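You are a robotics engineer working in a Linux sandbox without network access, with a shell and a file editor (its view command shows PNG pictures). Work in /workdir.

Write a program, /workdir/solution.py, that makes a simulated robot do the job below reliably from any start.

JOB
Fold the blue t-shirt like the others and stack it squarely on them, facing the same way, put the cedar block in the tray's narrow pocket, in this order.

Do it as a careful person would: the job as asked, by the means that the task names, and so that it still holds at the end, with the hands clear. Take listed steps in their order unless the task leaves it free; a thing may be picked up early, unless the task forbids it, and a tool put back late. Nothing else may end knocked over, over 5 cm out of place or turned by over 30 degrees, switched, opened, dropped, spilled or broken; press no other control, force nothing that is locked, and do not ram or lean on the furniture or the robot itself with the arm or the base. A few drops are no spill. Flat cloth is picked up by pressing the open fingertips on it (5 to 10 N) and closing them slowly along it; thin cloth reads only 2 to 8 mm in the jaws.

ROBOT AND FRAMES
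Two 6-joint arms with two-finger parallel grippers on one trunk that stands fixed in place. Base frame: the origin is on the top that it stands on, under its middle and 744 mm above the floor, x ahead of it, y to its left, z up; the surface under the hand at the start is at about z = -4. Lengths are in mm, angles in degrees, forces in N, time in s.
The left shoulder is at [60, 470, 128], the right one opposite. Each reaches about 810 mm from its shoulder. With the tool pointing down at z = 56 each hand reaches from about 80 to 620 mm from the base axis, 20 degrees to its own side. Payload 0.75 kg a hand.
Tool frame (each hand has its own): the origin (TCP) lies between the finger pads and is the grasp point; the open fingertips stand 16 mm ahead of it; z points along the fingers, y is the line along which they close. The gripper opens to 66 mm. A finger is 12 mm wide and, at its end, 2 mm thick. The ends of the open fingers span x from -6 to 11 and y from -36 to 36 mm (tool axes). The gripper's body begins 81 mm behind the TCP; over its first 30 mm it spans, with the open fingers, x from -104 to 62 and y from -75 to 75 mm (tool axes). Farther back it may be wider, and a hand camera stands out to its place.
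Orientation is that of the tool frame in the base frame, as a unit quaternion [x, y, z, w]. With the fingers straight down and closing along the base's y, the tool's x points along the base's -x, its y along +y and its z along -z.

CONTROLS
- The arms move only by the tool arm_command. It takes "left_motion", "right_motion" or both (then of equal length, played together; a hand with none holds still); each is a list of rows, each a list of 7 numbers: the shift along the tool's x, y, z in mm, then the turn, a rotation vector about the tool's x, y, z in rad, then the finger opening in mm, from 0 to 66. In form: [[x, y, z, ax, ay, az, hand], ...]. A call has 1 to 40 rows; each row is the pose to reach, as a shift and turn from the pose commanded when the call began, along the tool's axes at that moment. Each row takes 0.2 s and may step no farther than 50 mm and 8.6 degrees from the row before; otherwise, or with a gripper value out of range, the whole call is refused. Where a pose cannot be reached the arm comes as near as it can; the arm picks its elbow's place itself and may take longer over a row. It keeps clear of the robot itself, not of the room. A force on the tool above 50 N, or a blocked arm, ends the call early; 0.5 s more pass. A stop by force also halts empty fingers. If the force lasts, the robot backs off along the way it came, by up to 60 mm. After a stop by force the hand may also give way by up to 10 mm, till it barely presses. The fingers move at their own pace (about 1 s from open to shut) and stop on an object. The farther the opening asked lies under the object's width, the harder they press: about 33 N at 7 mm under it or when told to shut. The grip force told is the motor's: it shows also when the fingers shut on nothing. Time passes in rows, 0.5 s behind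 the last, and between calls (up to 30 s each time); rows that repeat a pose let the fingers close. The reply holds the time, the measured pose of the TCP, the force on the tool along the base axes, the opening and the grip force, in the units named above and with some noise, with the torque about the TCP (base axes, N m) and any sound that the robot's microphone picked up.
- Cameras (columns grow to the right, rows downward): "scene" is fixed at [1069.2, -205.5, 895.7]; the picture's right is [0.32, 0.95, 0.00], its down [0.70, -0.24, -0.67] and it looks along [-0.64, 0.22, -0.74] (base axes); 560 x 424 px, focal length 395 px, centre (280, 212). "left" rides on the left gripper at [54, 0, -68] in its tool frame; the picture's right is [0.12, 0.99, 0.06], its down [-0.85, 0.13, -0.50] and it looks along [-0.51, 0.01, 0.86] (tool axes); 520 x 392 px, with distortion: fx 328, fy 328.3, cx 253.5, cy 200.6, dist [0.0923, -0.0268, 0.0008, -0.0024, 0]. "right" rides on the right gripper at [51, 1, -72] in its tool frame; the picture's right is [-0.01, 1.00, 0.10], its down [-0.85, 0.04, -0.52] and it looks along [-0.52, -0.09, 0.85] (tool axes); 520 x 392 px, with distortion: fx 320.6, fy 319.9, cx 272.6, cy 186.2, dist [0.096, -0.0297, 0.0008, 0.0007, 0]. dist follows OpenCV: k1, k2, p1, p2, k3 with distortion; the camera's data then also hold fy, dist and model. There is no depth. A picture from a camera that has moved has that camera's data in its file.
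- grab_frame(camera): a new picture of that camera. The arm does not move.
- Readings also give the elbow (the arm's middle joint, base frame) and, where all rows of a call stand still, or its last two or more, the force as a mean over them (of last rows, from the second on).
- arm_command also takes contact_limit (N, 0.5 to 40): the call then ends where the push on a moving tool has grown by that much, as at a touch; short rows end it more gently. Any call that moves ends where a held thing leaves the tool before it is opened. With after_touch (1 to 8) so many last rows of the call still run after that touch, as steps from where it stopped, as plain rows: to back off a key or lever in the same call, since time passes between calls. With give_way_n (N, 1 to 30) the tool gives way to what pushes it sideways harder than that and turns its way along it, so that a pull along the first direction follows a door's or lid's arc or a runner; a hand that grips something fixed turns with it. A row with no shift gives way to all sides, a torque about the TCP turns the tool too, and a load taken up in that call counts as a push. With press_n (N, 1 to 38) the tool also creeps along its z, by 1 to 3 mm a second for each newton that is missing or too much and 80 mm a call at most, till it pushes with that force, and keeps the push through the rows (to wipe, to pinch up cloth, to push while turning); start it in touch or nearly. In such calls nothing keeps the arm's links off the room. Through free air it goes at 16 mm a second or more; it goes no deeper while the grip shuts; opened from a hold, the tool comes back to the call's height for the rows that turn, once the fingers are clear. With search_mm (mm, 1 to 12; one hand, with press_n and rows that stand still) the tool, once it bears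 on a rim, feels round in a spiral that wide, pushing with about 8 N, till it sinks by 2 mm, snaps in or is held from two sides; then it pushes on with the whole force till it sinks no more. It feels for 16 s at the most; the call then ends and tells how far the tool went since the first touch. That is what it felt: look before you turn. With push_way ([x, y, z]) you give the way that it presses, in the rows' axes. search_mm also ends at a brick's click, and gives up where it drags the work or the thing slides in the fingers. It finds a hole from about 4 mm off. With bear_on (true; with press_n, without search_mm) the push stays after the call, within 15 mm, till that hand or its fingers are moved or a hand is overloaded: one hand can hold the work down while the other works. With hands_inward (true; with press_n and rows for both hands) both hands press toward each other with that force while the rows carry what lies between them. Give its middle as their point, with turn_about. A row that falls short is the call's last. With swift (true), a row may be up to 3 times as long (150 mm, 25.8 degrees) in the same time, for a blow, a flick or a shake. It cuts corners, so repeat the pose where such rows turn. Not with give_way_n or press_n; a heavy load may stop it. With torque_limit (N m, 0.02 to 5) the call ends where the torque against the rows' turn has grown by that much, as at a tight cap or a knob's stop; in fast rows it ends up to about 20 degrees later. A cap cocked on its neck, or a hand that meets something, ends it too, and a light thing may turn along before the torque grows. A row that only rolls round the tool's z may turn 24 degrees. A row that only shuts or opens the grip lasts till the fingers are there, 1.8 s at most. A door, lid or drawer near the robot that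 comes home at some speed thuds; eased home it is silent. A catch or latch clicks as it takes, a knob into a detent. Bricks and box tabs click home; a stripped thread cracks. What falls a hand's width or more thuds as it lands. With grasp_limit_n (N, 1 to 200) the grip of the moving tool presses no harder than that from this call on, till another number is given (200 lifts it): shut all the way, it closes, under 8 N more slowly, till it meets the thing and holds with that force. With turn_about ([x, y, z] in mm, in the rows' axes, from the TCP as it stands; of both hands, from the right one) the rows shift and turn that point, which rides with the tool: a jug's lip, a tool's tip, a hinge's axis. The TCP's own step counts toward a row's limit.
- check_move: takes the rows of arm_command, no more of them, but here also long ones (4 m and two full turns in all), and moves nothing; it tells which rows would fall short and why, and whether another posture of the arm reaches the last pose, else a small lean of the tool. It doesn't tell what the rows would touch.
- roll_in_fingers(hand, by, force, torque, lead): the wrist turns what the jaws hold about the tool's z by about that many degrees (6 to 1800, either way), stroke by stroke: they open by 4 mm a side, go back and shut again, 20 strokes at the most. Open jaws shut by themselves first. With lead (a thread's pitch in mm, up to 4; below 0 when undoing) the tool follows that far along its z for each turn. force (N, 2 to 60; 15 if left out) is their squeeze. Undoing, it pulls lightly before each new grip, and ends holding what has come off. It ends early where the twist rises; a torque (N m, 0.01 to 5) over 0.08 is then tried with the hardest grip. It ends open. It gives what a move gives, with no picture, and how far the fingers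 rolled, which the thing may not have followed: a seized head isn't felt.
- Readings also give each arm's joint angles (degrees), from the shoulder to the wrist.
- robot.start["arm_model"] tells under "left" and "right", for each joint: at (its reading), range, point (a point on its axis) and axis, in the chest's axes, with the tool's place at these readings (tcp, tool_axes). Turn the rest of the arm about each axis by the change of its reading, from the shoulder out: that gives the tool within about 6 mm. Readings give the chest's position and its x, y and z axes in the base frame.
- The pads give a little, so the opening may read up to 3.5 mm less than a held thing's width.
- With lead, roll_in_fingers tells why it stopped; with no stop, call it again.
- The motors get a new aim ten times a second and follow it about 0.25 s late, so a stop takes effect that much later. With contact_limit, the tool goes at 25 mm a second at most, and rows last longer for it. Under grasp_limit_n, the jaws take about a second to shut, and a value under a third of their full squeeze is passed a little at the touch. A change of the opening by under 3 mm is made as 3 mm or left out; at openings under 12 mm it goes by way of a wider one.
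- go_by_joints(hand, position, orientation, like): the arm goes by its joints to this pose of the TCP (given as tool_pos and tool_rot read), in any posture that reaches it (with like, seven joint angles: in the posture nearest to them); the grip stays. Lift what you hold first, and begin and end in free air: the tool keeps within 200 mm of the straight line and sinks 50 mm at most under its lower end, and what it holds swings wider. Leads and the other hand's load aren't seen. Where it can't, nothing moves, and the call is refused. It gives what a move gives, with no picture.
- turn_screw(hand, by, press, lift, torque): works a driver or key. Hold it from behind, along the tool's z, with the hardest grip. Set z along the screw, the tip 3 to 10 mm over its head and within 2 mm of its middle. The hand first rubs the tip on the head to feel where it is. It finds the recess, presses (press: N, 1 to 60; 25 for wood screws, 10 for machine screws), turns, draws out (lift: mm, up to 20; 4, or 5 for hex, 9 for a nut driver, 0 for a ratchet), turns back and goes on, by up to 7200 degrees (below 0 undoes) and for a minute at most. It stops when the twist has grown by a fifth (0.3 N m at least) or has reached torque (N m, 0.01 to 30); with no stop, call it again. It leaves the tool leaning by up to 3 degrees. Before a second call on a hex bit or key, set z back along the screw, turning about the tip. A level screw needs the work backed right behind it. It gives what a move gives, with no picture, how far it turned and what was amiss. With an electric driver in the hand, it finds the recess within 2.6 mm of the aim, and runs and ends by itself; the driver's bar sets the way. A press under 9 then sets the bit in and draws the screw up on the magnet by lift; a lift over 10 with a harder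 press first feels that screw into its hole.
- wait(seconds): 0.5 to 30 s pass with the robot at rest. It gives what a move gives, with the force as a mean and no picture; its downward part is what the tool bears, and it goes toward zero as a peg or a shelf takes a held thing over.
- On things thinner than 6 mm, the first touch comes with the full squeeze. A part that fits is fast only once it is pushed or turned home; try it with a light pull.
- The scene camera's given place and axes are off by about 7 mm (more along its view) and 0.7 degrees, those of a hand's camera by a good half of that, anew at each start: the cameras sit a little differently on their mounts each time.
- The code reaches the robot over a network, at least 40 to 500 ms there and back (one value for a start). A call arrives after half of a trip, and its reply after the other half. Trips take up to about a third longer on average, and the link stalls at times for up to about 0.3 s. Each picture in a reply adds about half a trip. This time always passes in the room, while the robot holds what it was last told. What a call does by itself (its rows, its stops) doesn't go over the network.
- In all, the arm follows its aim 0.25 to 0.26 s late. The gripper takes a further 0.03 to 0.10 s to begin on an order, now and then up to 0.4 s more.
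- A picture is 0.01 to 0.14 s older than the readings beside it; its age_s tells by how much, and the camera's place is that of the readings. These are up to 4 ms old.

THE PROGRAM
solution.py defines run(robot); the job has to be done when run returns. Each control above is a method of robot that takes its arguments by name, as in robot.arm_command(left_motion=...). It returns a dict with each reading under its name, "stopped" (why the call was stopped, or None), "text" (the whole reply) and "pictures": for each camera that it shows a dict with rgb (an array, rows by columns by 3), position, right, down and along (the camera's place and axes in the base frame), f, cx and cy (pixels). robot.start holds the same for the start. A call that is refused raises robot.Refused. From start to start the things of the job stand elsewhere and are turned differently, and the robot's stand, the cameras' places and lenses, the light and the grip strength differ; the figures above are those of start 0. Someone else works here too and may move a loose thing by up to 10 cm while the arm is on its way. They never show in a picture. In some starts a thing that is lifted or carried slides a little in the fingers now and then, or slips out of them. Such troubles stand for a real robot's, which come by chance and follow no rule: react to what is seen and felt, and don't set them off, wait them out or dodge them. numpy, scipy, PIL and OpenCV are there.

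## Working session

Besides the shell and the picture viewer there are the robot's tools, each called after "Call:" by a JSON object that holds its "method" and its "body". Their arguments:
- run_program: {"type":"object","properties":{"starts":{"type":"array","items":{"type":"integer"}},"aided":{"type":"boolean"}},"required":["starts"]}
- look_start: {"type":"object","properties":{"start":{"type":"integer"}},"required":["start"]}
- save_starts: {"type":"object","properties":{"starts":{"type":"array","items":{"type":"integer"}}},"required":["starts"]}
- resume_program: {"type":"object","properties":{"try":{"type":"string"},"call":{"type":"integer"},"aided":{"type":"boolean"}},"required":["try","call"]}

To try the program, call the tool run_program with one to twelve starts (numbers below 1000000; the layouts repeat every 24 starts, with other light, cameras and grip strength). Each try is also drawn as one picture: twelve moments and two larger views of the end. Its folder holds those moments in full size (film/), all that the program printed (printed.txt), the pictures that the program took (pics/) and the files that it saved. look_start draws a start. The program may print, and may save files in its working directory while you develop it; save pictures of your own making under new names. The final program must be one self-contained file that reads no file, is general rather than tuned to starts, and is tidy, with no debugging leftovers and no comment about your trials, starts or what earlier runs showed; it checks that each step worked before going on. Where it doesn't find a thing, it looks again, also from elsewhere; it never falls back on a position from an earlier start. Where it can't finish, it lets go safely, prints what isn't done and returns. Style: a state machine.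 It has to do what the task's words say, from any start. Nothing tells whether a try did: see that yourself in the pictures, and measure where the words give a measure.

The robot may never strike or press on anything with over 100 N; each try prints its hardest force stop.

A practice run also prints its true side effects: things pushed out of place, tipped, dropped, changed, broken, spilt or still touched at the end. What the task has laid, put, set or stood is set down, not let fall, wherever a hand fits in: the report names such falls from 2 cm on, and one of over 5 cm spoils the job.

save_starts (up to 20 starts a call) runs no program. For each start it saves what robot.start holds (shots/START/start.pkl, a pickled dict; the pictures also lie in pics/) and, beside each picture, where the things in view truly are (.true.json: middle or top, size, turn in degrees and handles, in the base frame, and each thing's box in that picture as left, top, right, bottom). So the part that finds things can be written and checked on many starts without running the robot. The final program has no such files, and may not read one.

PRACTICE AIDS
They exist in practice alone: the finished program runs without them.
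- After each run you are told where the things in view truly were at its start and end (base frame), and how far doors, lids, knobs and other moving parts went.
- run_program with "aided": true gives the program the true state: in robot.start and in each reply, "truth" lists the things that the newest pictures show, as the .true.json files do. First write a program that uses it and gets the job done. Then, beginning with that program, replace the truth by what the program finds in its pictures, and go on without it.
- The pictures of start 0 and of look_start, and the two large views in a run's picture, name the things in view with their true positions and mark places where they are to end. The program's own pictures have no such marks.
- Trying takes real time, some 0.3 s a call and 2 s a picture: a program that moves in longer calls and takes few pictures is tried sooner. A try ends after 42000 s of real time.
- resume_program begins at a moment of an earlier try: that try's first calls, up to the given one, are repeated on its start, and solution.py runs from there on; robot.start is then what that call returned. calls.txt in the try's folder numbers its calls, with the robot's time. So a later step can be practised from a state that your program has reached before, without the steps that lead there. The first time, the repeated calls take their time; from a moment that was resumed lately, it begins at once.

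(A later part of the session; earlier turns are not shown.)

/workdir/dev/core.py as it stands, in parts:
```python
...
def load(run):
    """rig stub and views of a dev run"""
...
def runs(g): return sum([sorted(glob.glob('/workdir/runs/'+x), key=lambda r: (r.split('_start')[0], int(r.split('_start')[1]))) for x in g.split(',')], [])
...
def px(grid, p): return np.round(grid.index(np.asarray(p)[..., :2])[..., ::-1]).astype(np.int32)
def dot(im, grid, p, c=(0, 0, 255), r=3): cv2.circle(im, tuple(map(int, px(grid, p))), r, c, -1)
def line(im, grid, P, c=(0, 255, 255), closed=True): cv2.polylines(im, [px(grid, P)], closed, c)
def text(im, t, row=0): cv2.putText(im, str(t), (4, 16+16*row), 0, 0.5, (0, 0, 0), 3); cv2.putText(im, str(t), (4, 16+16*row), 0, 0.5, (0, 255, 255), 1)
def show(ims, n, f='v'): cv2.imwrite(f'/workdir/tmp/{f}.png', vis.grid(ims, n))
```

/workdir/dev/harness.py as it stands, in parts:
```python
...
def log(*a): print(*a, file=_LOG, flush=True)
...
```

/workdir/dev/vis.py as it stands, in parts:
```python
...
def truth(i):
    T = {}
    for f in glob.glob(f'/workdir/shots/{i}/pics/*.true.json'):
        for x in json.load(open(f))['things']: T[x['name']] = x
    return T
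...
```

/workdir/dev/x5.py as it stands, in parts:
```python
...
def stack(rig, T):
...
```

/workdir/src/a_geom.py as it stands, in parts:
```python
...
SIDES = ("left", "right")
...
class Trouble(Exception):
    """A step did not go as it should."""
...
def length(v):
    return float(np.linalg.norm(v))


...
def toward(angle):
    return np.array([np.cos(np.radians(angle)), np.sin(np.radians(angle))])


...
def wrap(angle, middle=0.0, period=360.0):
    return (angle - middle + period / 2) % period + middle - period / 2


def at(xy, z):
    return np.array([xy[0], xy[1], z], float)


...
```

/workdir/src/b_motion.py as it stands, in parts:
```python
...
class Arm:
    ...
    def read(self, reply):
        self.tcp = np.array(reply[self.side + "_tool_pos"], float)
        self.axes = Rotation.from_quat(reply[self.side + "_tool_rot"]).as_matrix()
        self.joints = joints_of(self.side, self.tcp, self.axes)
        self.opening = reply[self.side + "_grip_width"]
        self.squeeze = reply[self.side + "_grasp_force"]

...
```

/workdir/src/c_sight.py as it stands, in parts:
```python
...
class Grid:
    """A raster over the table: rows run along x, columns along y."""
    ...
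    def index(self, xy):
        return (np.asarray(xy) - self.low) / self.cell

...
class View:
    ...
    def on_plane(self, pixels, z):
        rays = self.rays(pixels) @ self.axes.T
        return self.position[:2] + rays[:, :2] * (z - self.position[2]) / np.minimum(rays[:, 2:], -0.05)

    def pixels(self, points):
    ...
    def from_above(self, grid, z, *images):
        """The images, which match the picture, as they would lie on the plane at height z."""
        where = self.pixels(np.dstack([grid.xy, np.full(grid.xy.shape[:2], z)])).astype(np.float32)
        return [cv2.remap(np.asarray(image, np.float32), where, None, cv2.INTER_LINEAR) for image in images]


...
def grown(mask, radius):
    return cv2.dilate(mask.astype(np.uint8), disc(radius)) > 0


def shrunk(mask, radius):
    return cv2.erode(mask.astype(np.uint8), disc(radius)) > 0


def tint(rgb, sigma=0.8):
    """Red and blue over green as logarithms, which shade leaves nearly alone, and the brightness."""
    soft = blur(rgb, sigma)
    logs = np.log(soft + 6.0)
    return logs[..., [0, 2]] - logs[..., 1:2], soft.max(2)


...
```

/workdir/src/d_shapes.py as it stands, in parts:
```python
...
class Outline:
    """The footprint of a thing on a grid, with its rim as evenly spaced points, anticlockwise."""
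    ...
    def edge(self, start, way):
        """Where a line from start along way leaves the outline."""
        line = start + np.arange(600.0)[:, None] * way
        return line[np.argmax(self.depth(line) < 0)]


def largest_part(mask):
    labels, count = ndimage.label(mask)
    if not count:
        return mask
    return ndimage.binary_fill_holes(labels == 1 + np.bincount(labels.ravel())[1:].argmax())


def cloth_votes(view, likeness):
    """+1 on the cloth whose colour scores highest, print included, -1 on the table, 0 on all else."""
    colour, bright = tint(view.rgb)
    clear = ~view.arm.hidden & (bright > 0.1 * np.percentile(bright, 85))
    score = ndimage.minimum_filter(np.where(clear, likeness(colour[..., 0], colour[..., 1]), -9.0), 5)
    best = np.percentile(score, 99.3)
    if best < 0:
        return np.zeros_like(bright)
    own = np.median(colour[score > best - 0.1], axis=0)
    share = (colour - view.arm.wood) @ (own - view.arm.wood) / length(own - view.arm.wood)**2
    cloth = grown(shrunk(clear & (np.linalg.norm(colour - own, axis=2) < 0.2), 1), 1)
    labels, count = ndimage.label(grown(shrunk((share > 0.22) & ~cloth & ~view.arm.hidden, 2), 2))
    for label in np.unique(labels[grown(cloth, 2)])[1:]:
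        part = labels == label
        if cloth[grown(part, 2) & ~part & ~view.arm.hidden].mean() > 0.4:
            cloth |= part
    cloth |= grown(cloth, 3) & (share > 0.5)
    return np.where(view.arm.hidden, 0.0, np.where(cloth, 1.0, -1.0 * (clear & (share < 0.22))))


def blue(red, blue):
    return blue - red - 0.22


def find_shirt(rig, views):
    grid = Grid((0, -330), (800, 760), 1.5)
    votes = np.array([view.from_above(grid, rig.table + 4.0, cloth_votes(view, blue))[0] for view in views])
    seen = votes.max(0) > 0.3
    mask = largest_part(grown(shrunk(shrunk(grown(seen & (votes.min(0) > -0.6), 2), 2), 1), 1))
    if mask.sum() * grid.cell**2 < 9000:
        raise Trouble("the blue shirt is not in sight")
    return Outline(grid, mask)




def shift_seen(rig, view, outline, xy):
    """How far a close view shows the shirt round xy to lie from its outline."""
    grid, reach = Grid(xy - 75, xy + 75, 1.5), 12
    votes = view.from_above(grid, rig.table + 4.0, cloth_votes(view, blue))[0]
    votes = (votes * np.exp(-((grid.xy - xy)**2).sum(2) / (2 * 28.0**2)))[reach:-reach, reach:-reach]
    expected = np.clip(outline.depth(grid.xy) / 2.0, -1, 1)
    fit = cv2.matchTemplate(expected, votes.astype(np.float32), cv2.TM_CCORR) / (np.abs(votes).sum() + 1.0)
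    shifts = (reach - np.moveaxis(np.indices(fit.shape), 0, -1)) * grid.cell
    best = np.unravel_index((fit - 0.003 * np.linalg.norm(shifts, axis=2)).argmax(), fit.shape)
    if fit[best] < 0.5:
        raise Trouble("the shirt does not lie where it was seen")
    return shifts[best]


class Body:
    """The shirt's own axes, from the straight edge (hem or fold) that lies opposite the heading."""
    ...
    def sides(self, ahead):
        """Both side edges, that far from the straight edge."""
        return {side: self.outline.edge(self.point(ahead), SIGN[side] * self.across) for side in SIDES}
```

View /workdir/tmp/v.png

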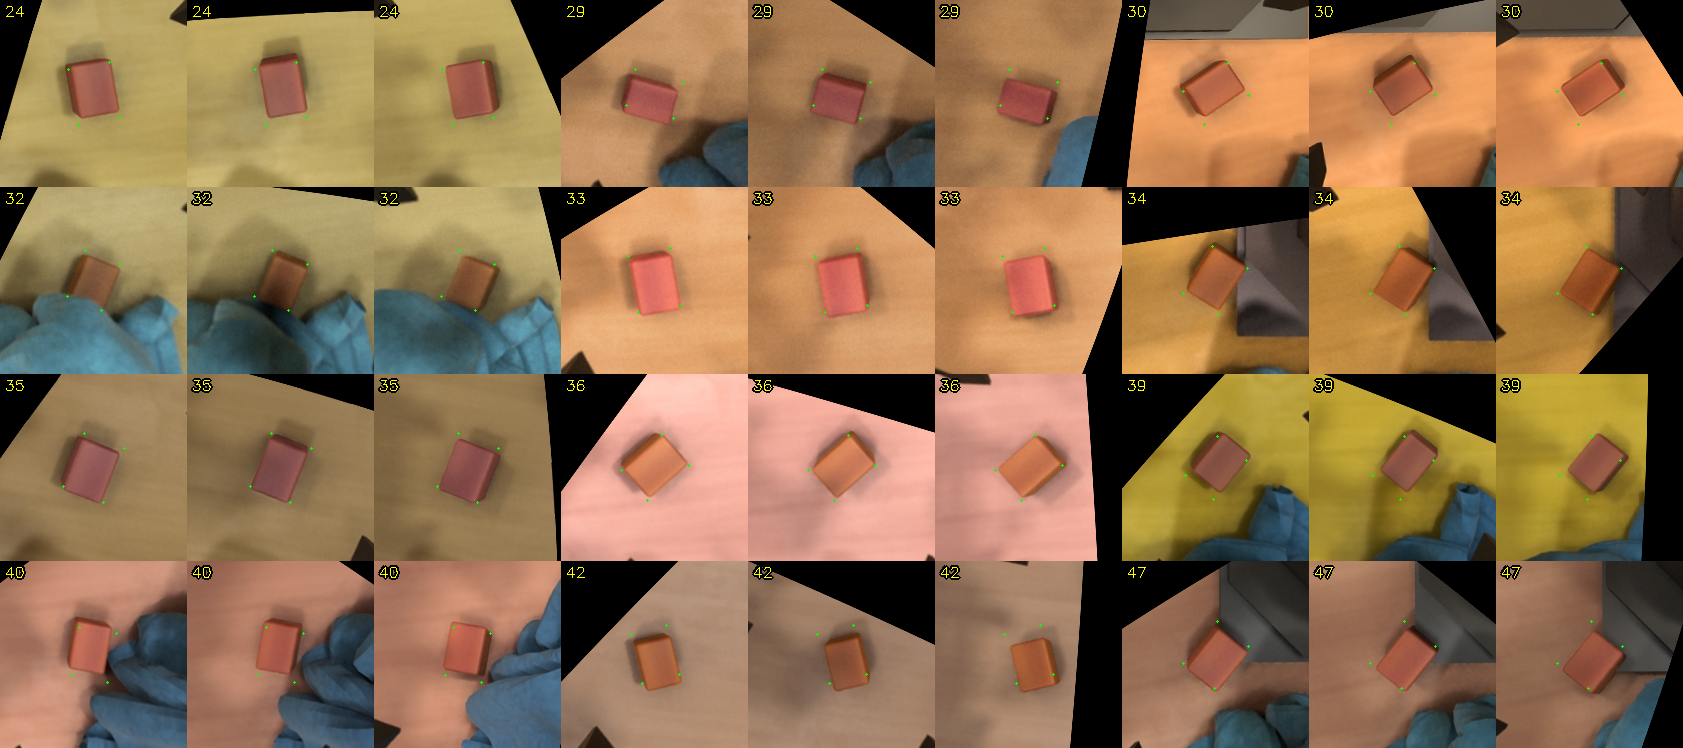

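```bash
cd /workdir && cat > src/e_things.py <<'E'
# ---------------------------------------------------------------- the block, the pile and the tray

@dataclass(frozen=True)
class Box:
    """A rectangle on the table: its middle, the heading of its length, its length and its width."""
    middle: np.ndarray
    angle: float
    long: float
    wide: float

    def point(self, ahead, aside=0.0):
        return self.middle + np.multiply.outer(ahead, toward(self.angle)) + np.multiply.outer(aside, toward(self.angle + 90))

    def local(self, xy):
        return (xy - self.middle) @ np.stack([toward(self.angle), toward(self.angle + 90)], 1)

    def corners(self):
        return self.point(np.array([1, 1, -1, -1]) * self.long / 2, np.array([1, -1, -1, 1]) * self.wide / 2)


def box_round(points):
    middle, (a, b), angle = cv2.minAreaRect(points.astype(np.float32))
    return Box(np.array(middle), angle + 90 * (b > a), max(a, b), min(a, b))


def block_shapes(rig, view, grid):
    """Each block-sized reddish rectangle on the table in one view, with how clearly it stands out."""
    colour, bright = tint(view.rgb)
    clear = ~view.arm.hidden & (bright > 0.2 * np.percentile(bright, 85))
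    contrast = np.linalg.norm(colour - view.arm.wood, axis=2)
    red = np.where(clear, np.minimum(contrast, 2.5 * (colour - view.arm.wood)[..., 0]), 0.0).clip(0.0)
    foot, bare = view.from_above(grid, rig.table + 2.0, red, clear & (contrast < 0.16))
    top, seen = view.from_above(grid, rig.table + 21.0, red, ~view.arm.hidden)
    for level in (0.1, 0.13, 0.16, 0.2, 0.25, 0.32):
        labels, _ = ndimage.label(grown(shrunk(np.minimum(foot, top) > level, 4 / grid.cell), 4 / grid.cell))
        areas = np.bincount(labels.ravel()) * grid.cell**2
        for label in np.flatnonzero((areas > 400) & (areas < 2000)):
            part = labels == label
            box, halo = box_round(grid.xy[part]), grown(part, 8 / grid.cell)
            if (box.long < 54 and box.wide > 16 and seen[halo].min() > 0.5
                    and bare[grown(part, 30 / grid.cell) & ~halo].mean() > 0.25):
                step = 1 - np.minimum(foot, top)[halo & ~part].mean() / np.percentile(top[part], 25)
                likeness = np.exp(-np.log(areas[label] / 1100)**2)
                yield step * likeness * areas[label] / (box.long + grid.cell) / (box.wide + grid.cell), box


def find_block(rig, views, near=None):
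    grid = Grid((-100, -750), (750, 750), 2.0) if near is None else Grid(near - 150, near + 150, 1.0)
    score, box = max((shape for view in views for shape in block_shapes(rig, view, grid)),
                     key=lambda shape: shape[0], default=(0.0, None))
    if score < 0.3:
        raise Trouble("the cedar block is not in sight")
    return box


E
cat > tmp/p3.py <<'E'
import sys,time; sys.path.insert(0,'dev')
from core import *
for run in runs('017*'):
    rig,V,L=load(run); T={}
    for v in V: T.update(v.truth)
    b=T['cedar block']; c=np.array(b['centre'][:2]); out=[]; t=time.time()
    for v in V:
        if not v.arm: continue
        g=Grid(c-150,c+150,1.0) if v.label=='block' else Grid((-100,-750),(750,750),2.0)
        S=sorted(block_shapes(rig,v,g),key=lambda s:-s[0])
        good=[s for s in S if length(s[1].middle-c)<25]; bad=[s for s in S if length(s[1].middle-c)>=25]
        if good: s,B=good[0]; out.append(f"{v.label[0]}{v.n} {s:.2f}"+(f" {np.round(B.middle-c)} {wrap(B.angle-b['yaw'],0,180):.0f}° {B.long:.0f}x{B.wide:.0f}" if v.label=='block' else ''))
        if bad: s,B=bad[0]; out.append(f"BAD {v.label[0]}{v.camera[0]}{v.n} {s:.2f} {np.round(B.middle)}")
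    print(run[-2:],b['size'][:2],' | '.join(out),round(time.time()-t,1))
E
python3 tmp/p3.py
```

```text
24 [42.0, 31.0] BAD gl5 0.08 [ 480. -512.] | BAD gl11 0.18 [ 572. -216.] | BAD gl21 0.76 [394. 431.] | g26 0.65 | g28 0.26 | g30 0.68 | BAD gr40 0.20 [ 487. -329.] | s47 0.76 | BAD sr48 0.36 [ 525. -401.] | BAD sr51 0.41 [ 522. -400.] | s53 0.78 | s56 0.74 | BAD sr57 0.22 [ 485. -324.] | BAD tr61 0.37 [ 519. -402.] | BAD tr63 0.36 [ 519. -396.] | b65 0.86 [-4.  1.] 0° 43x32 | b67 0.86 [-4.  2.] -1° 42x33 | b69 0.85 [-3.  1.] 0° 43x32 2.1
29 [37.0, 28.0] BAD gl11 0.03 [ 704. -177.] | BAD gl19 0.78 [335. 266.] | BAD gl21 0.77 [344. 273.] | g23 0.83 | BAD gl23 0.77 [329. 261.] | g26 0.63 | g30 0.64 | g36 0.66 | s47 0.80 | s56 0.82 | t63 0.69 | b65 0.87 [ 5. -3.] -1° 38x29 | b67 0.87 [ 6. -3.] 0° 38x29 | b69 0.86 [ 5. -3.] -1° 37x30 2.1
30 [39.0, 29.0] BAD gr26 0.64 [199. 463.] | BAD gr30 0.68 [204. 456.] | s53 0.79 | t63 0.67 | b65 0.87 [-4. -0.] 1° 37x28 | b67 0.82 [-4.  0.] -0° 38x28 | b69 0.86 [-4.  0.] 1° 37x29 1.5
32 [37.0, 28.0] BAD gl5 0.19 [ 383. -247.] | BAD gl9 0.07 [ 402. -257.] | BAD gl11 0.19 [ 397. -237.] | BAD gl15 0.22 [ 405. -205.] | g21 0.65 | BAD gr30 0.54 [330. 374.] | BAD gr36 0.39 [319. 326.] | BAD gr38 0.14 [ 524. -267.] | BAD gr40 0.39 [ 454. -247.] | BAD gr42 0.05 [ 343. -428.] | BAD gr44 0.04 [ 355. -237.] | s47 0.78 | BAD sr48 0.04 [ 317. -405.] | s53 0.38 | BAD sr57 0.31 [ 459. -233.] | BAD tr59 0.18 [ 569. -253.] | BAD tr61 0.26 [ 550. -463.] | BAD tr63 0.06 [ 322. -412.] | b65 0.77 [-1.  2.] -1° 31x28 | b67 0.84 [2. 1.] -1° 36x29 | b69 0.84 [2. 2.] -0° 36x27 1.7
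33 [43.0, 32.0] g19 0.67 | BAD gr26 0.65 [253. 187.] | BAD gr28 0.16 [ 49. 175.] | BAD gr30 0.70 [259. 263.] | BAD gr32 0.11 [431. 245.] | s47 0.75 | BAD sr54 0.18 [ 448. -592.] | s56 0.73 | BAD sr57 0.10 [ 456. -580.] | BAD tr61 0.24 [ 486. -478.] | t63 0.63 | b65 0.83 [3. 1.] 0° 43x33 | b67 0.83 [4. 1.] -1° 43x33 | b69 0.81 [4. 0.] -1° 44x33 1.8
34 [41.0, 31.0] BAD gr26 0.47 [ 97. 384.] | BAD sr48 0.17 [ 355. -296.] | BAD sr51 0.43 [ 500. -233.] | BAD tr61 0.28 [ 356. -296.] | BAD tr63 0.18 [ 478. -470.] | b65 0.80 [-2.  0.] 1° 41x33 | b67 0.80 [-0. -0.] 1° 40x30 | b69 0.80 [-1. -0.] -0° 42x30 1.6
35 [43.0, 32.0] BAD gl9 0.04 [ 272. -362.] | BAD gl15 0.11 [ 656. -254.] | g21 0.69 | BAD gr26 0.71 [418. 264.] | g30 0.69 | g32 0.51 | BAD gr36 0.66 [399. 293.] | BAD gr42 0.04 [ 237. -438.] | s47 0.76 | BAD sr48 0.47 [ 409. -351.] | s56 0.76 | BAD sr57 0.34 [ 275. -735.] | BAD tr61 0.12 [ 418. -615.] | t63 0.56 | b65 0.85 [ 3. -1.] -0° 43x32 | b67 0.84 [ 2. -1.] -0° 43x33 | b69 0.84 [ 2. -1.] -0° 43x33 1.8
36 [40.0, 30.0] g21 0.26 | BAD gl21 0.80 [327. 336.] | BAD gr26 0.77 [371. 298.] | g30 0.76 | g36 0.75 | s47 0.80 | s56 0.83 | b65 0.86 [-1.  1.] 1° 41x30 | b67 0.85 [-1.  1.] 1° 40x31 | b69 0.87 [-1.  1.] 0° 40x30 1.6
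39 [38.0, 28.0] BAD gl5 0.19 [ 446. -342.] | BAD gl9 0.16 [ 505. -323.] | BAD gl11 0.42 [ 694. -376.] | BAD gl15 0.27 [ 671. -363.] | BAD gl21 0.80 [322. 317.] | g23 0.83 | BAD gr26 0.71 [334. 275.] | g30 0.73 | BAD gr30 0.12 [307. 201.] | BAD gr36 0.64 [325. 256.] | BAD gr40 0.17 [ 511. -344.] | s47 0.80 | BAD sr54 0.20 [ 204. -396.] | s56 0.81 | BAD sr57 0.40 [ 446. -332.] | BAD tr59 0.28 [ 507. -333.] | BAD tr63 0.25 [ 208. -428.] | b65 0.85 [-3.  5.] 1° 39x29 | b67 0.84 [-4.  4.] 1° 38x30 | b69 0.88 [-4.  5.] 1° 39x28 2.0
40 [37.0, 28.0] g19 0.67 | g26 0.67 | g30 0.74 | s47 0.80 | s56 0.72 | t63 0.64 | b65 0.81 [-5. -2.] -0° 37x29 | b67 0.84 [-6. -3.] -1° 36x27 | b69 0.82 [-5. -2.] -1° 38x27 1.6
42 [38.0, 28.0] BAD gl9 0.38 [ 697. -647.] | BAD gl15 0.10 [ 645. -254.] | g19 0.81 | g21 0.79 | g23 0.71 | BAD gr26 0.71 [276. 283.] | BAD gr30 0.72 [286. 291.] | s56 0.81 | b65 0.89 [7. 3.] 0° 37x29 | b67 0.88 [7. 4.] 0° 37x28 | b69 0.89 [8. 3.] 0° 38x28 1.7
47 [41.0, 30.0] BAD gr26 0.65 [122. 334.] | BAD gr28 0.70 [149. 309.] | s56 0.71 | t63 0.52 | b65 0.80 [5. 1.] -0° 39x31 | b67 0.85 [6. 1.] 0° 38x31 | b69 0.84 [5. 1.] 0° 41x30 1.6
```

```bash
cd /workdir && cat > tmp/p4.py <<'E'
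import sys; sys.path.insert(0,'dev')
from core import *
ims=[]
for run in runs('017*')[:6]:
    rig,V,L=load(run); W=[v for v in V if v.label=='tray']
    T={}
    for v in V: T.update(v.truth)
    b=T['bamboo wardrobe tray']; c=np.array(b['centre'][:2]); p=T["tray's narrow pocket"]; print(b['size'],p['size'],length(np.array(p['top'][:2])-c),b['foot_top_z'],rig.table,T['folded green t-shirt']['top_z'])
    for v in W:
        g=Grid(c-215,c+215,1.5); im=np.ascontiguousarray(np.clip(v.from_above(g,rig.table+15,v.rgb)[0],0,255).astype(np.uint8)[...,::-1])
        for q in Box(c,b['yaw'],*b['size'][:2]).corners(): dot(im,g,q,(0,255,0),1)
        for q in Box(np.array(p['top'][:2]),p['yaw'],*p['size'][:2]).corners(): dot(im,g,q,(255,0,0),1)
        dot(im,g,v.position)
        text(im,run[-2:]); ims.append(im)
show(ims,6)
E
python3 tmp/p4.py
```

```text
[239.0, 319.0, 16.0] [223.0, 56.0] 124.08464852672147 [-4.0, 11.0] -3.0850455751595067 41.0
[224.0, 299.0, 15.0] [209.0, 52.0] 116.82465493208187 [-1.0, 13.0] -0.717375177902555 43.0
[252.0, 336.0, 17.0] [236.0, 59.0] 132.00378782444085 [-3.0, 14.0] -3.951110819754993 42.0
[245.0, 327.0, 16.0] [229.0, 57.0] 128.08200498118384 [-5.0, 11.0] -4.6211256807807874 40.0
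[249.0, 331.0, 17.0] [232.0, 58.0] 130.034610777285 [-7.0, 9.0] -4.049158819287186 38.0
[235.0, 314.0, 16.0] [220.0, 55.0] 122.24974437601087 [-10.0, 6.0] -9.124268357829465 35.0
```

View /workdir/tmp/v.png

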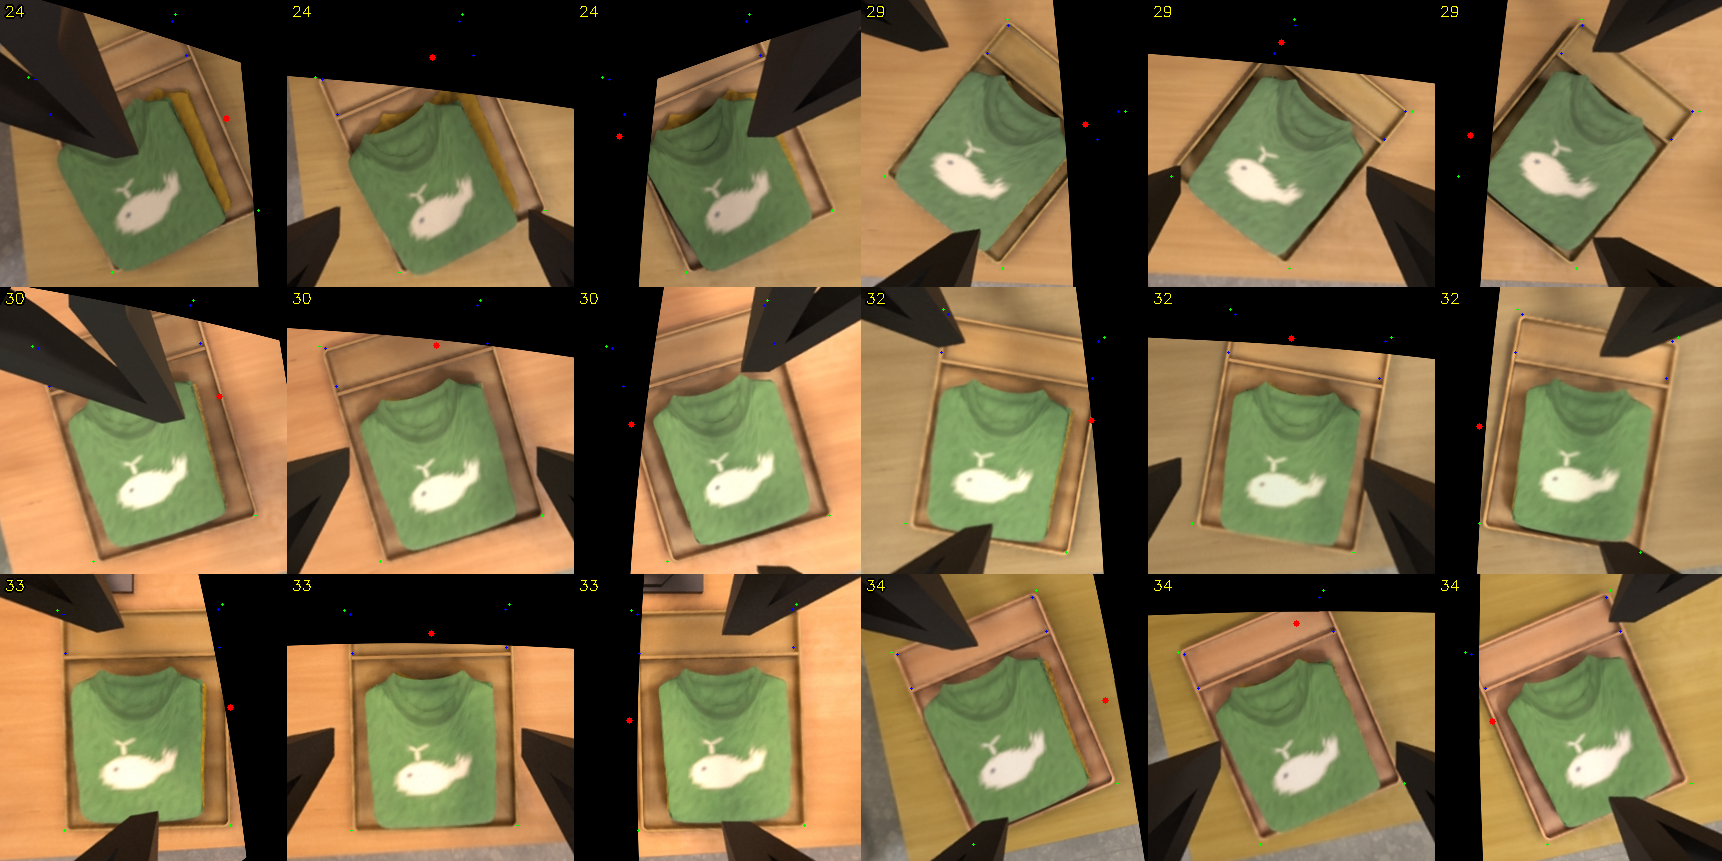

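```bash
cd /workdir && cat > tmp/p5.py <<'E'
import sys; sys.path.insert(0,'dev')
from core import *
g=Grid((-60,-650),(760,650),1.6); ims={k:np.full(g.xy.shape[:2]+(3,),40,np.uint8) for k in ('drag','spread','relay','halve')}
rng=np.random.default_rng(0)
for run in runs('016*'):
    rig,V,L=load(run); col=tuple(map(int,rng.integers(100,255,3)))
    for k,im in ims.items():
        W=[v for v in V if v.label==k and v.arm][-4:]
        if len(W)<4 or (k=='halve' and int(run.split('start')[1])%2): continue
        o=find_shirt(rig,W); line(im,g,o.rim,col)
        if k!='drag':
            B=Body(o,-45 if k=='halve' else 0); e=B.sides(212 if k!='halve' else 60); print(run[-7:],k,int(o.area/100),round(B.width),round(B.angle),round(B.waviness),round(length(e['left']-e['right'])),B.origin,round(length(o.edge(B.point(100),B.along)-B.origin)))
        else: print(run[-7:],k,int(o.area/100),box_round(o.points))
for k,im in ims.items():
    text(im,k); cv2.circle(im,tuple(map(int,px(g,(0,0)))),20,(200,200,200)); cv2.circle(im,tuple(map(int,px(g,(140,-85)))),15,(0,0,255)); cv2.circle(im,tuple(map(int,px(g,(10,230)))),15,(0,0,255))
    line(im,g,Box(np.array([330,-240.]),90,320,240).corners(),(0,255,0))
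    for i in range(24):
        t=vis.truth(i).get('bamboo wardrobe tray')
        if t: line(im,g,Box(np.array(t['centre'][:2]),t['yaw'],*t['size'][:2]).corners(),(0,110,110))
    for s in(1,-1): line(im,g,Box(np.array([60,470.*s]),0,210,210).corners(),(200,200,200))
show(list(ims.values()),2)
E
python3 tmp/p5.py
```

```text
_start0 drag 515 Box(middle=array([412.5, 155.8]), angle=40.79464340209961, long=382.64520263671875, wide=218.31216430664062)
_start0 spread 960 284 4 8 340 [201.9 145.1] 286
_start1 drag 532 Box(middle=array([444.7, 156.2]), angle=33.28752899169922, long=395.6340637207031, wide=216.69503784179688)
_start1 spread 986 281 4 7 346 [192.4 106.8] 296
_start2 drag 531 Box(middle=array([409.7, 155.4]), angle=39.67724609375, long=367.19012451171875, wide=228.25900268554688)
_start2 spread 966 277 0 5 356 [212.4 149.8] 290
_start2 relay 1379 276 -7 19 314 [128.8 137.8] 414
_start2 halve 769 337 -42 8 380 [225.7 198.1] 221
_start3 drag 479 Box(middle=array([375.4, 165.9]), angle=55.35332107543945, long=390.4588317871094, wide=198.59536743164062)
_start3 spread 1003 278 3 5 323 [192.9 120.1] 305
_start4 drag 496 Box(middle=array([411.4, 157.5]), angle=43.4234504699707, long=386.4789123535156, wide=209.05580139160156)
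_start4 spread 935 279 8 7 342 [198.1 106.5] 277
_start4 relay 1304 298 -11 6 313 [128.6 143.2] 399
_start4 halve 718 312 -46 5 341 [230.  210.3] 225
_start7 drag 292 Box(middle=array([602.2, 363.8]), angle=180.0, long=217.5, wide=187.5)
start13 drag 463 Box(middle=array([416. , 127.1]), angle=68.57469940185547, long=373.1944580078125, wide=199.07594299316406)
start13 spread 929 265 8 9 363 [236.8 159. ] 277
start14 drag 659 Box(middle=array([474.5, 158.6]), angle=78.60786437988281, long=413.8431701660156, wide=235.995849609375)
start14 spread 972 275 9 6 332 [198.7  91.4] 286
start14 relay 1249 294 -9 29 308 [146.9 140. ] 390
start14 halve 724 320 -46 4 360 [226.8 207.7] 219
start20 drag 562 Box(middle=array([376.4, 158.8]), angle=95.71059226989746, long=392.54217529296875, wide=224.48040771484375)
start20 spread 1028 273 7 5 337 [193.1 112.9] 309
start20 relay 1326 294 -10 10 316 [132.1 144.1] 419
start20 halve 746 321 -46 3 344 [228.9 207.8] 225
start21 drag 610 Box(middle=array([472.9, 147.8]), angle=77.125, long=414.2034912109375, wide=229.28672790527344)
start21 spread 970 293 10 12 367 [210.   82.7] 291
```

View /workdir/tmp/v.png

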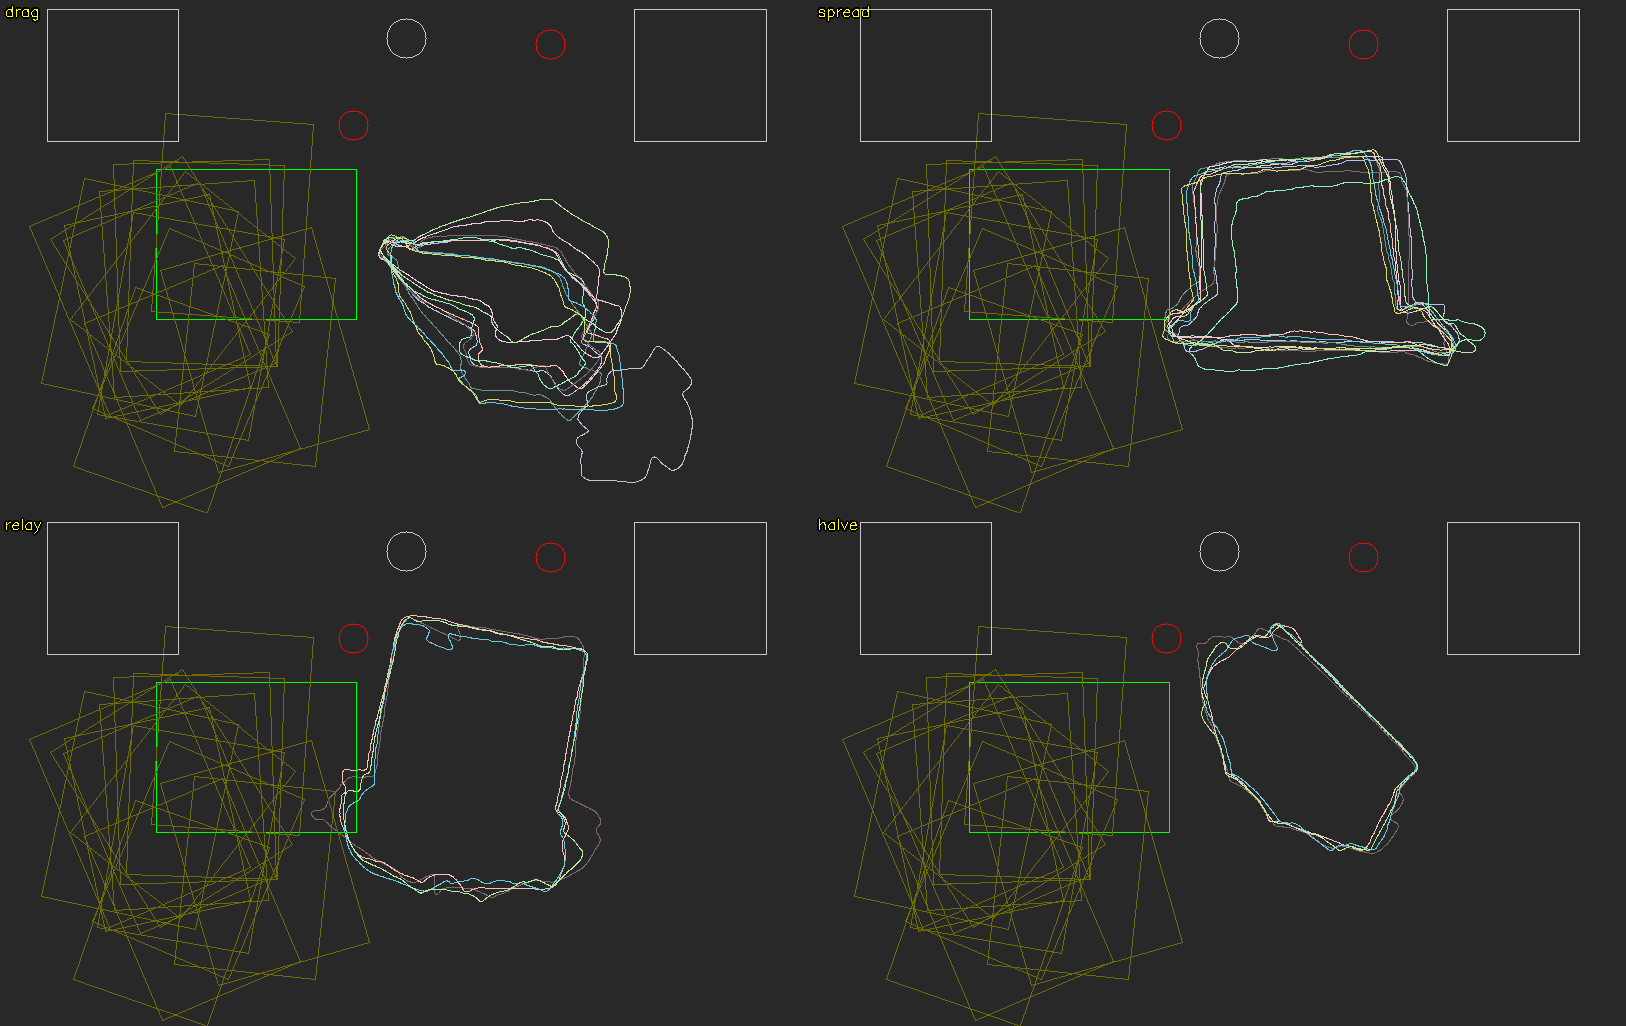

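```bash
cd /workdir && python3 - <<'E'
s=open('src/d_shapes.py').read()
a=s.index('def blue(red'); b=s.index('def shift_seen')
s=s[:a]+'''def blueness(red, blue):
    return blue - red - 0.22


def greenness(red, blue):
    return np.minimum(-red - 0.05, -blue - 0.12)


def find_cloth(rig, views, likeness, height, name):
    grid = Grid((0, -780), (820, 780), 1.5)
    votes = np.array([view.from_above(grid, rig.table + height, cloth_votes(view, likeness))[0] for view in views])
    seen = votes.max(0) > 0.3
    mask = largest_part(grown(shrunk(shrunk(grown(seen & (votes.min(0) > -0.6), 2), 2), 1), 1))
    if mask.sum() * grid.cell**2 < 9000:
        raise Trouble(f"the {name} is not in sight")
    return Outline(grid, mask)


def find_shirt(rig, views, height=4.0):
    return find_cloth(rig, views, blueness, height, "blue shirt")


'''+s[b:].replace('cloth_votes(view, blue)','cloth_votes(view, blueness)')
open('src/d_shapes.py','w').write(s)
E
cat > tmp/p6.py <<'E'
import sys; sys.path.insert(0,'dev')
from core import *
np.set_printoptions(precision=2)
for run in runs('017*,016*,014*'):
    rig,V,L=load(run); 
    out=[]
    for cam in SIDES:
      for v in V[::-1]:
        t=v.truth.get('folded green t-shirt')
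        if v.camera!=cam or not t or v.label in('stack','gauge'): continue
        u=v.pixels(np.array(t['centre'][:2]+[t['top_z']])+at(-25*toward(v.truth.get('bamboo wardrobe tray',{'yaw':90})['yaw']-90),0)).astype(int)
        if not(10<u[0]<510 and 10<u[1]<380) or v.arm.hidden[u[1],u[0]]: continue
        c,br=tint(v.rgb,2); out+=[cam,v.label,c[u[1],u[0]],'wood',v.arm.wood]; break
    v=[v for v in V if v.camera=='left' and v.label in('scan','spread')][-1]; c,br=tint(v.rgb); out+=['blue',np.median(c[cloth_votes(v,blueness)>0],0)]
    print(run[-10:],*out)
E
python3 tmp/p6.py
```

```text
17_start24 right tray [-0.2  -0.42] wood [ 0.25 -0.44] blue [-0.45  0.2 ]
17_start29 right tray [-0.17 -0.35] wood [ 0.27 -0.4 ] blue [-0.35  0.17]
17_start30 right tray [-0.19 -0.43] wood [ 0.33 -0.38] blue [-0.37  0.03]
17_start32 right tray [-0.23 -0.43] wood [ 0.18 -0.34] blue [-0.42  0.1 ]
17_start33 right tray [-0.22 -0.47] wood [ 0.35 -0.45] blue [-0.36  0.22]
17_start34 right tray [-0.22 -0.48] wood [ 0.21 -0.59] blue [-0.41  0.16]
17_start35 right tray [-0.13 -0.5 ] wood [ 0.27 -0.42] blue [-0.38  0.13]
17_start36 right tray [-0.21 -0.48] wood [ 0.29 -0.19] blue [-0.38  0.13]
17_start39 right tray [-0.19 -0.46] wood [ 0.3  -0.88] blue [-0.45  0.22]
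17_start40 right tray [-0.18 -0.3 ] wood [ 0.39 -0.12] blue [-0.34  0.22]
17_start42 right tray [-0.13 -0.27] wood [ 0.27 -0.13] blue [-0.36  0.23]
17_start47 right tray [-0.21 -0.43] wood [ 0.31 -0.2 ] blue [-0.47  0.14]
016_start0 blue [-0.42  0.27]
016_start1 left halve [-0.21 -0.46] wood [ 0.27 -0.41] right slide [-0.16 -0.46] wood [ 0.32 -0.35] blue [-0.55  0.07]
016_start2 left halve [-0.04 -0.35] wood [ 0.33 -0.37] right slide [-0.21 -0.41] wood [ 0.15 -0.41] blue [-0.3   0.14]
016_start3 right slide [-0.26 -0.42] wood [ 0.2 -0.3] blue [-0.35  0.08]
016_start4 left halve [-0.07 -0.45] wood [ 0.38 -0.4 ] right slide [-0.21 -0.51] wood [ 0.37 -0.4 ] blue [-0.32  0.09]Traceback (most recent call last):
  File "/workdir/tmp/p6.py", line 14, in <module>
    v=[v for v in V if v.camera=='left' and v.label in('scan','spread')][-1]; c,br=tint(v.rgb); out+=['blue',np.median(c[cloth_votes(v,blueness)>0],0)]
      ~~~~~~~~~~~~~~~~~~~~~~~~~~~~~~~~~~~~~~~~~~~~~~~~~~~~~~~~~~~~~~~~~~^^^^
IndexError: list index out of range
```

```bash
cd /workdir && python3 - <<'E'
s=open('src/d_shapes.py').read()
s=s.replace('''def blueness(red, blue):
    return blue - red - 0.22''','''def blueness(red, blue, _):
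    return blue - red - 0.22''').replace('''def greenness(red, blue):
    return np.minimum(-red - 0.05, -blue - 0.12)''','''def greenness(red, blue, wood):
    return np.minimum(wood[0] - red - 0.2, -blue - 0.4 * red - 0.25)''').replace("likeness(colour[..., 0], colour[..., 1])","likeness(colour[..., 0], colour[..., 1], view.arm.wood)")
open('src/d_shapes.py','w').write(s)
E
cat > tmp/p6.py <<'E'
import sys; sys.path.insert(0,'dev')
from core import *
np.set_printoptions(precision=2)
def best(view,likeness):
    colour, bright = tint(view.rgb)
    clear = ~view.arm.hidden & (bright > 0.1 * np.percentile(bright, 85))
    score = ndimage.minimum_filter(np.where(clear, likeness(colour[..., 0], colour[..., 1],view.arm.wood), -9.0), 5)
    b=np.percentile(score,99.3); P=np.argwhere(score>=b)[:,::-1]
    return b,np.median(view.on_plane(P,20),0),np.median(colour[score>=b],0)
for run in runs('017*,016*,015*,014*'):
    rig,V,L=load(run); out=[]; T={}
    for v in V[::-1]: T.update(v.truth)
    if 'folded green t-shirt' not in T: continue
    good=[];bad=[]
    for v in V:
        T.update(v.truth)
        if not v.arm or v.label=='stack': continue
        b,p,c=best(v,greenness)
        if length(p-T['folded green t-shirt']['centre'][:2])<(300 if v.label=='gauge' else 160):
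            if v.label in('tray','slide'): good.append(b)
        else: bad.append((round(b,2),v.label,v.camera,v.n,str(c)))
    print(run[-10:],np.round(min(good,default=9),2),max(bad))
E
python3 tmp/p6.py
```

```text
17_start24 0.24 (np.float32(-0.06), 'scan', 'left', 50, '[-0.03 -0.19]')
17_start29 0.18 (np.float32(-0.08), 'gauge', 'right', 30, '[ 0.14 -0.25]')
17_start30 0.28 (np.float32(-0.03), 'scan', 'right', 54, '[ 0.15 -0.3 ]')
17_start32 0.21 (np.float32(-0.08), 'scan', 'left', 56, '[-0.02 -0.17]')
17_start33 0.33 (np.float32(-0.06), 'gauge', 'left', 13, '[ 0.17 -0.37]')
17_start34 0.23 (np.float32(-0.15), 'scan', 'left', 50, '[ 0.18 -0.19]')
17_start35 0.18 (np.float32(-0.13), 'gauge', 'right', 36, '[ 0.02 -0.21]')
17_start36 0.28 (np.float32(-0.03), 'gauge', 'right', 28, '[ 0.05 -0.26]')
17_start39 0.3 (np.float32(-0.05), 'scan', 'left', 50, '[-0.11 -0.17]')
17_start40 0.13 (np.float32(-0.0), 'gauge', 'left', 13, '[ 0.14 -0.35]')
17_start42 0.1 (np.float32(-0.14), 'gauge', 'left', 13, '[ 0.08 -0.22]')
17_start47 0.3 (np.float32(-0.1), 'scan', 'left', 53, '[ 0.15 -0.24]')
016_start0 9 (np.float32(-0.08), 'drag', 'right', 60, '[ 0.24 -0.38]')
016_start1 0.27 (np.float32(-0.06), 'gauge', 'left', 21, '[-0.4  -0.08]')
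016_start2 0.16 (np.float32(-0.04), 'gauge', 'right', 36, '[-0.09 -0.22]')
016_start3 0.24 (np.float32(-0.08), 'spread', 'right', 73, '[-0.18 -0.19]')
016_start4 0.35 (np.float32(0.02), 'drag', 'left', 47, '[ 0.14 -0.36]')
016_start7 9 (np.float32(-0.05), 'gauge', 'right', 36, '[-0.09 -0.18]')
16_start13 0.17 (np.float32(-0.02), 'gauge', 'right', 26, '[ 0.09 -0.41]')
16_start14 0.28 (np.float32(-0.05), 'gauge', 'right', 36, '[-0.14 -0.2 ]')
16_start20 0.26 (np.float32(-0.04), 'gauge', 'left', 17, '[ 0.1  -0.32]')
16_start21 0.27 (np.float32(-0.09), 'drag', 'right', 60, '[ 0.2  -0.43]')
015_start0 0.21 (np.float32(-0.08), 'gauge', 'right', 36, '[ 0.06 -0.24]')
015_start1 0.27 (np.float32(-0.06), 'gauge', 'left', 21, '[-0.41 -0.07]')
015_start2 0.17 (np.float32(-0.04), 'gauge', 'right', 36, '[-0.09 -0.22]')
015_start3 9 (np.float32(-0.08), 'spread', 'right', 72, '[-0.18 -0.19]')
015_start4 0.35 (np.float32(0.03), 'drag', 'left', 47, '[ 0.13 -0.35]')
015_start7 0.34 (np.float32(-0.04), 'drag', 'right', 58, '[ 0.14 -0.49]')
15_start13 0.17 (np.float32(-0.05), 'relay', 'left', 88, '[ 0.14 -0.27]')
15_start14 0.28 (np.float32(-0.05), 'gauge', 'right', 36, '[-0.14 -0.2 ]')
15_start20 0.26 (np.float32(0.02), 'drag', 'left', 47, '[ 0.03 -0.31]')
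15_start21 0.27 (np.float32(-0.09), 'drag', 'right', 58, '[ 0.2  -0.44]')
014_start0 0.21 (np.float32(-0.08), 'gauge', 'right', 36, '[ 0.07 -0.25]')
014_start1 0.19 (np.float32(-0.05), 'gauge', 'left', 13, '[ 0.01 -0.24]')
014_start5 0.24 (np.float32(-0.09), 'gauge', 'right', 34, '[ 0.09 -0.3 ]')
014_start9 0.23 (np.float32(-0.11), 'gauge', 'right', 30, '[ 0.09 -0.27]')
14_start13 0.15 (np.float32(-0.02), 'gauge', 'right', 26, '[ 0.09 -0.41]')
14_start23 0.16 (np.float32(-0.14), 'gauge', 'left', 23, '[ 0.07 -0.14]')
```

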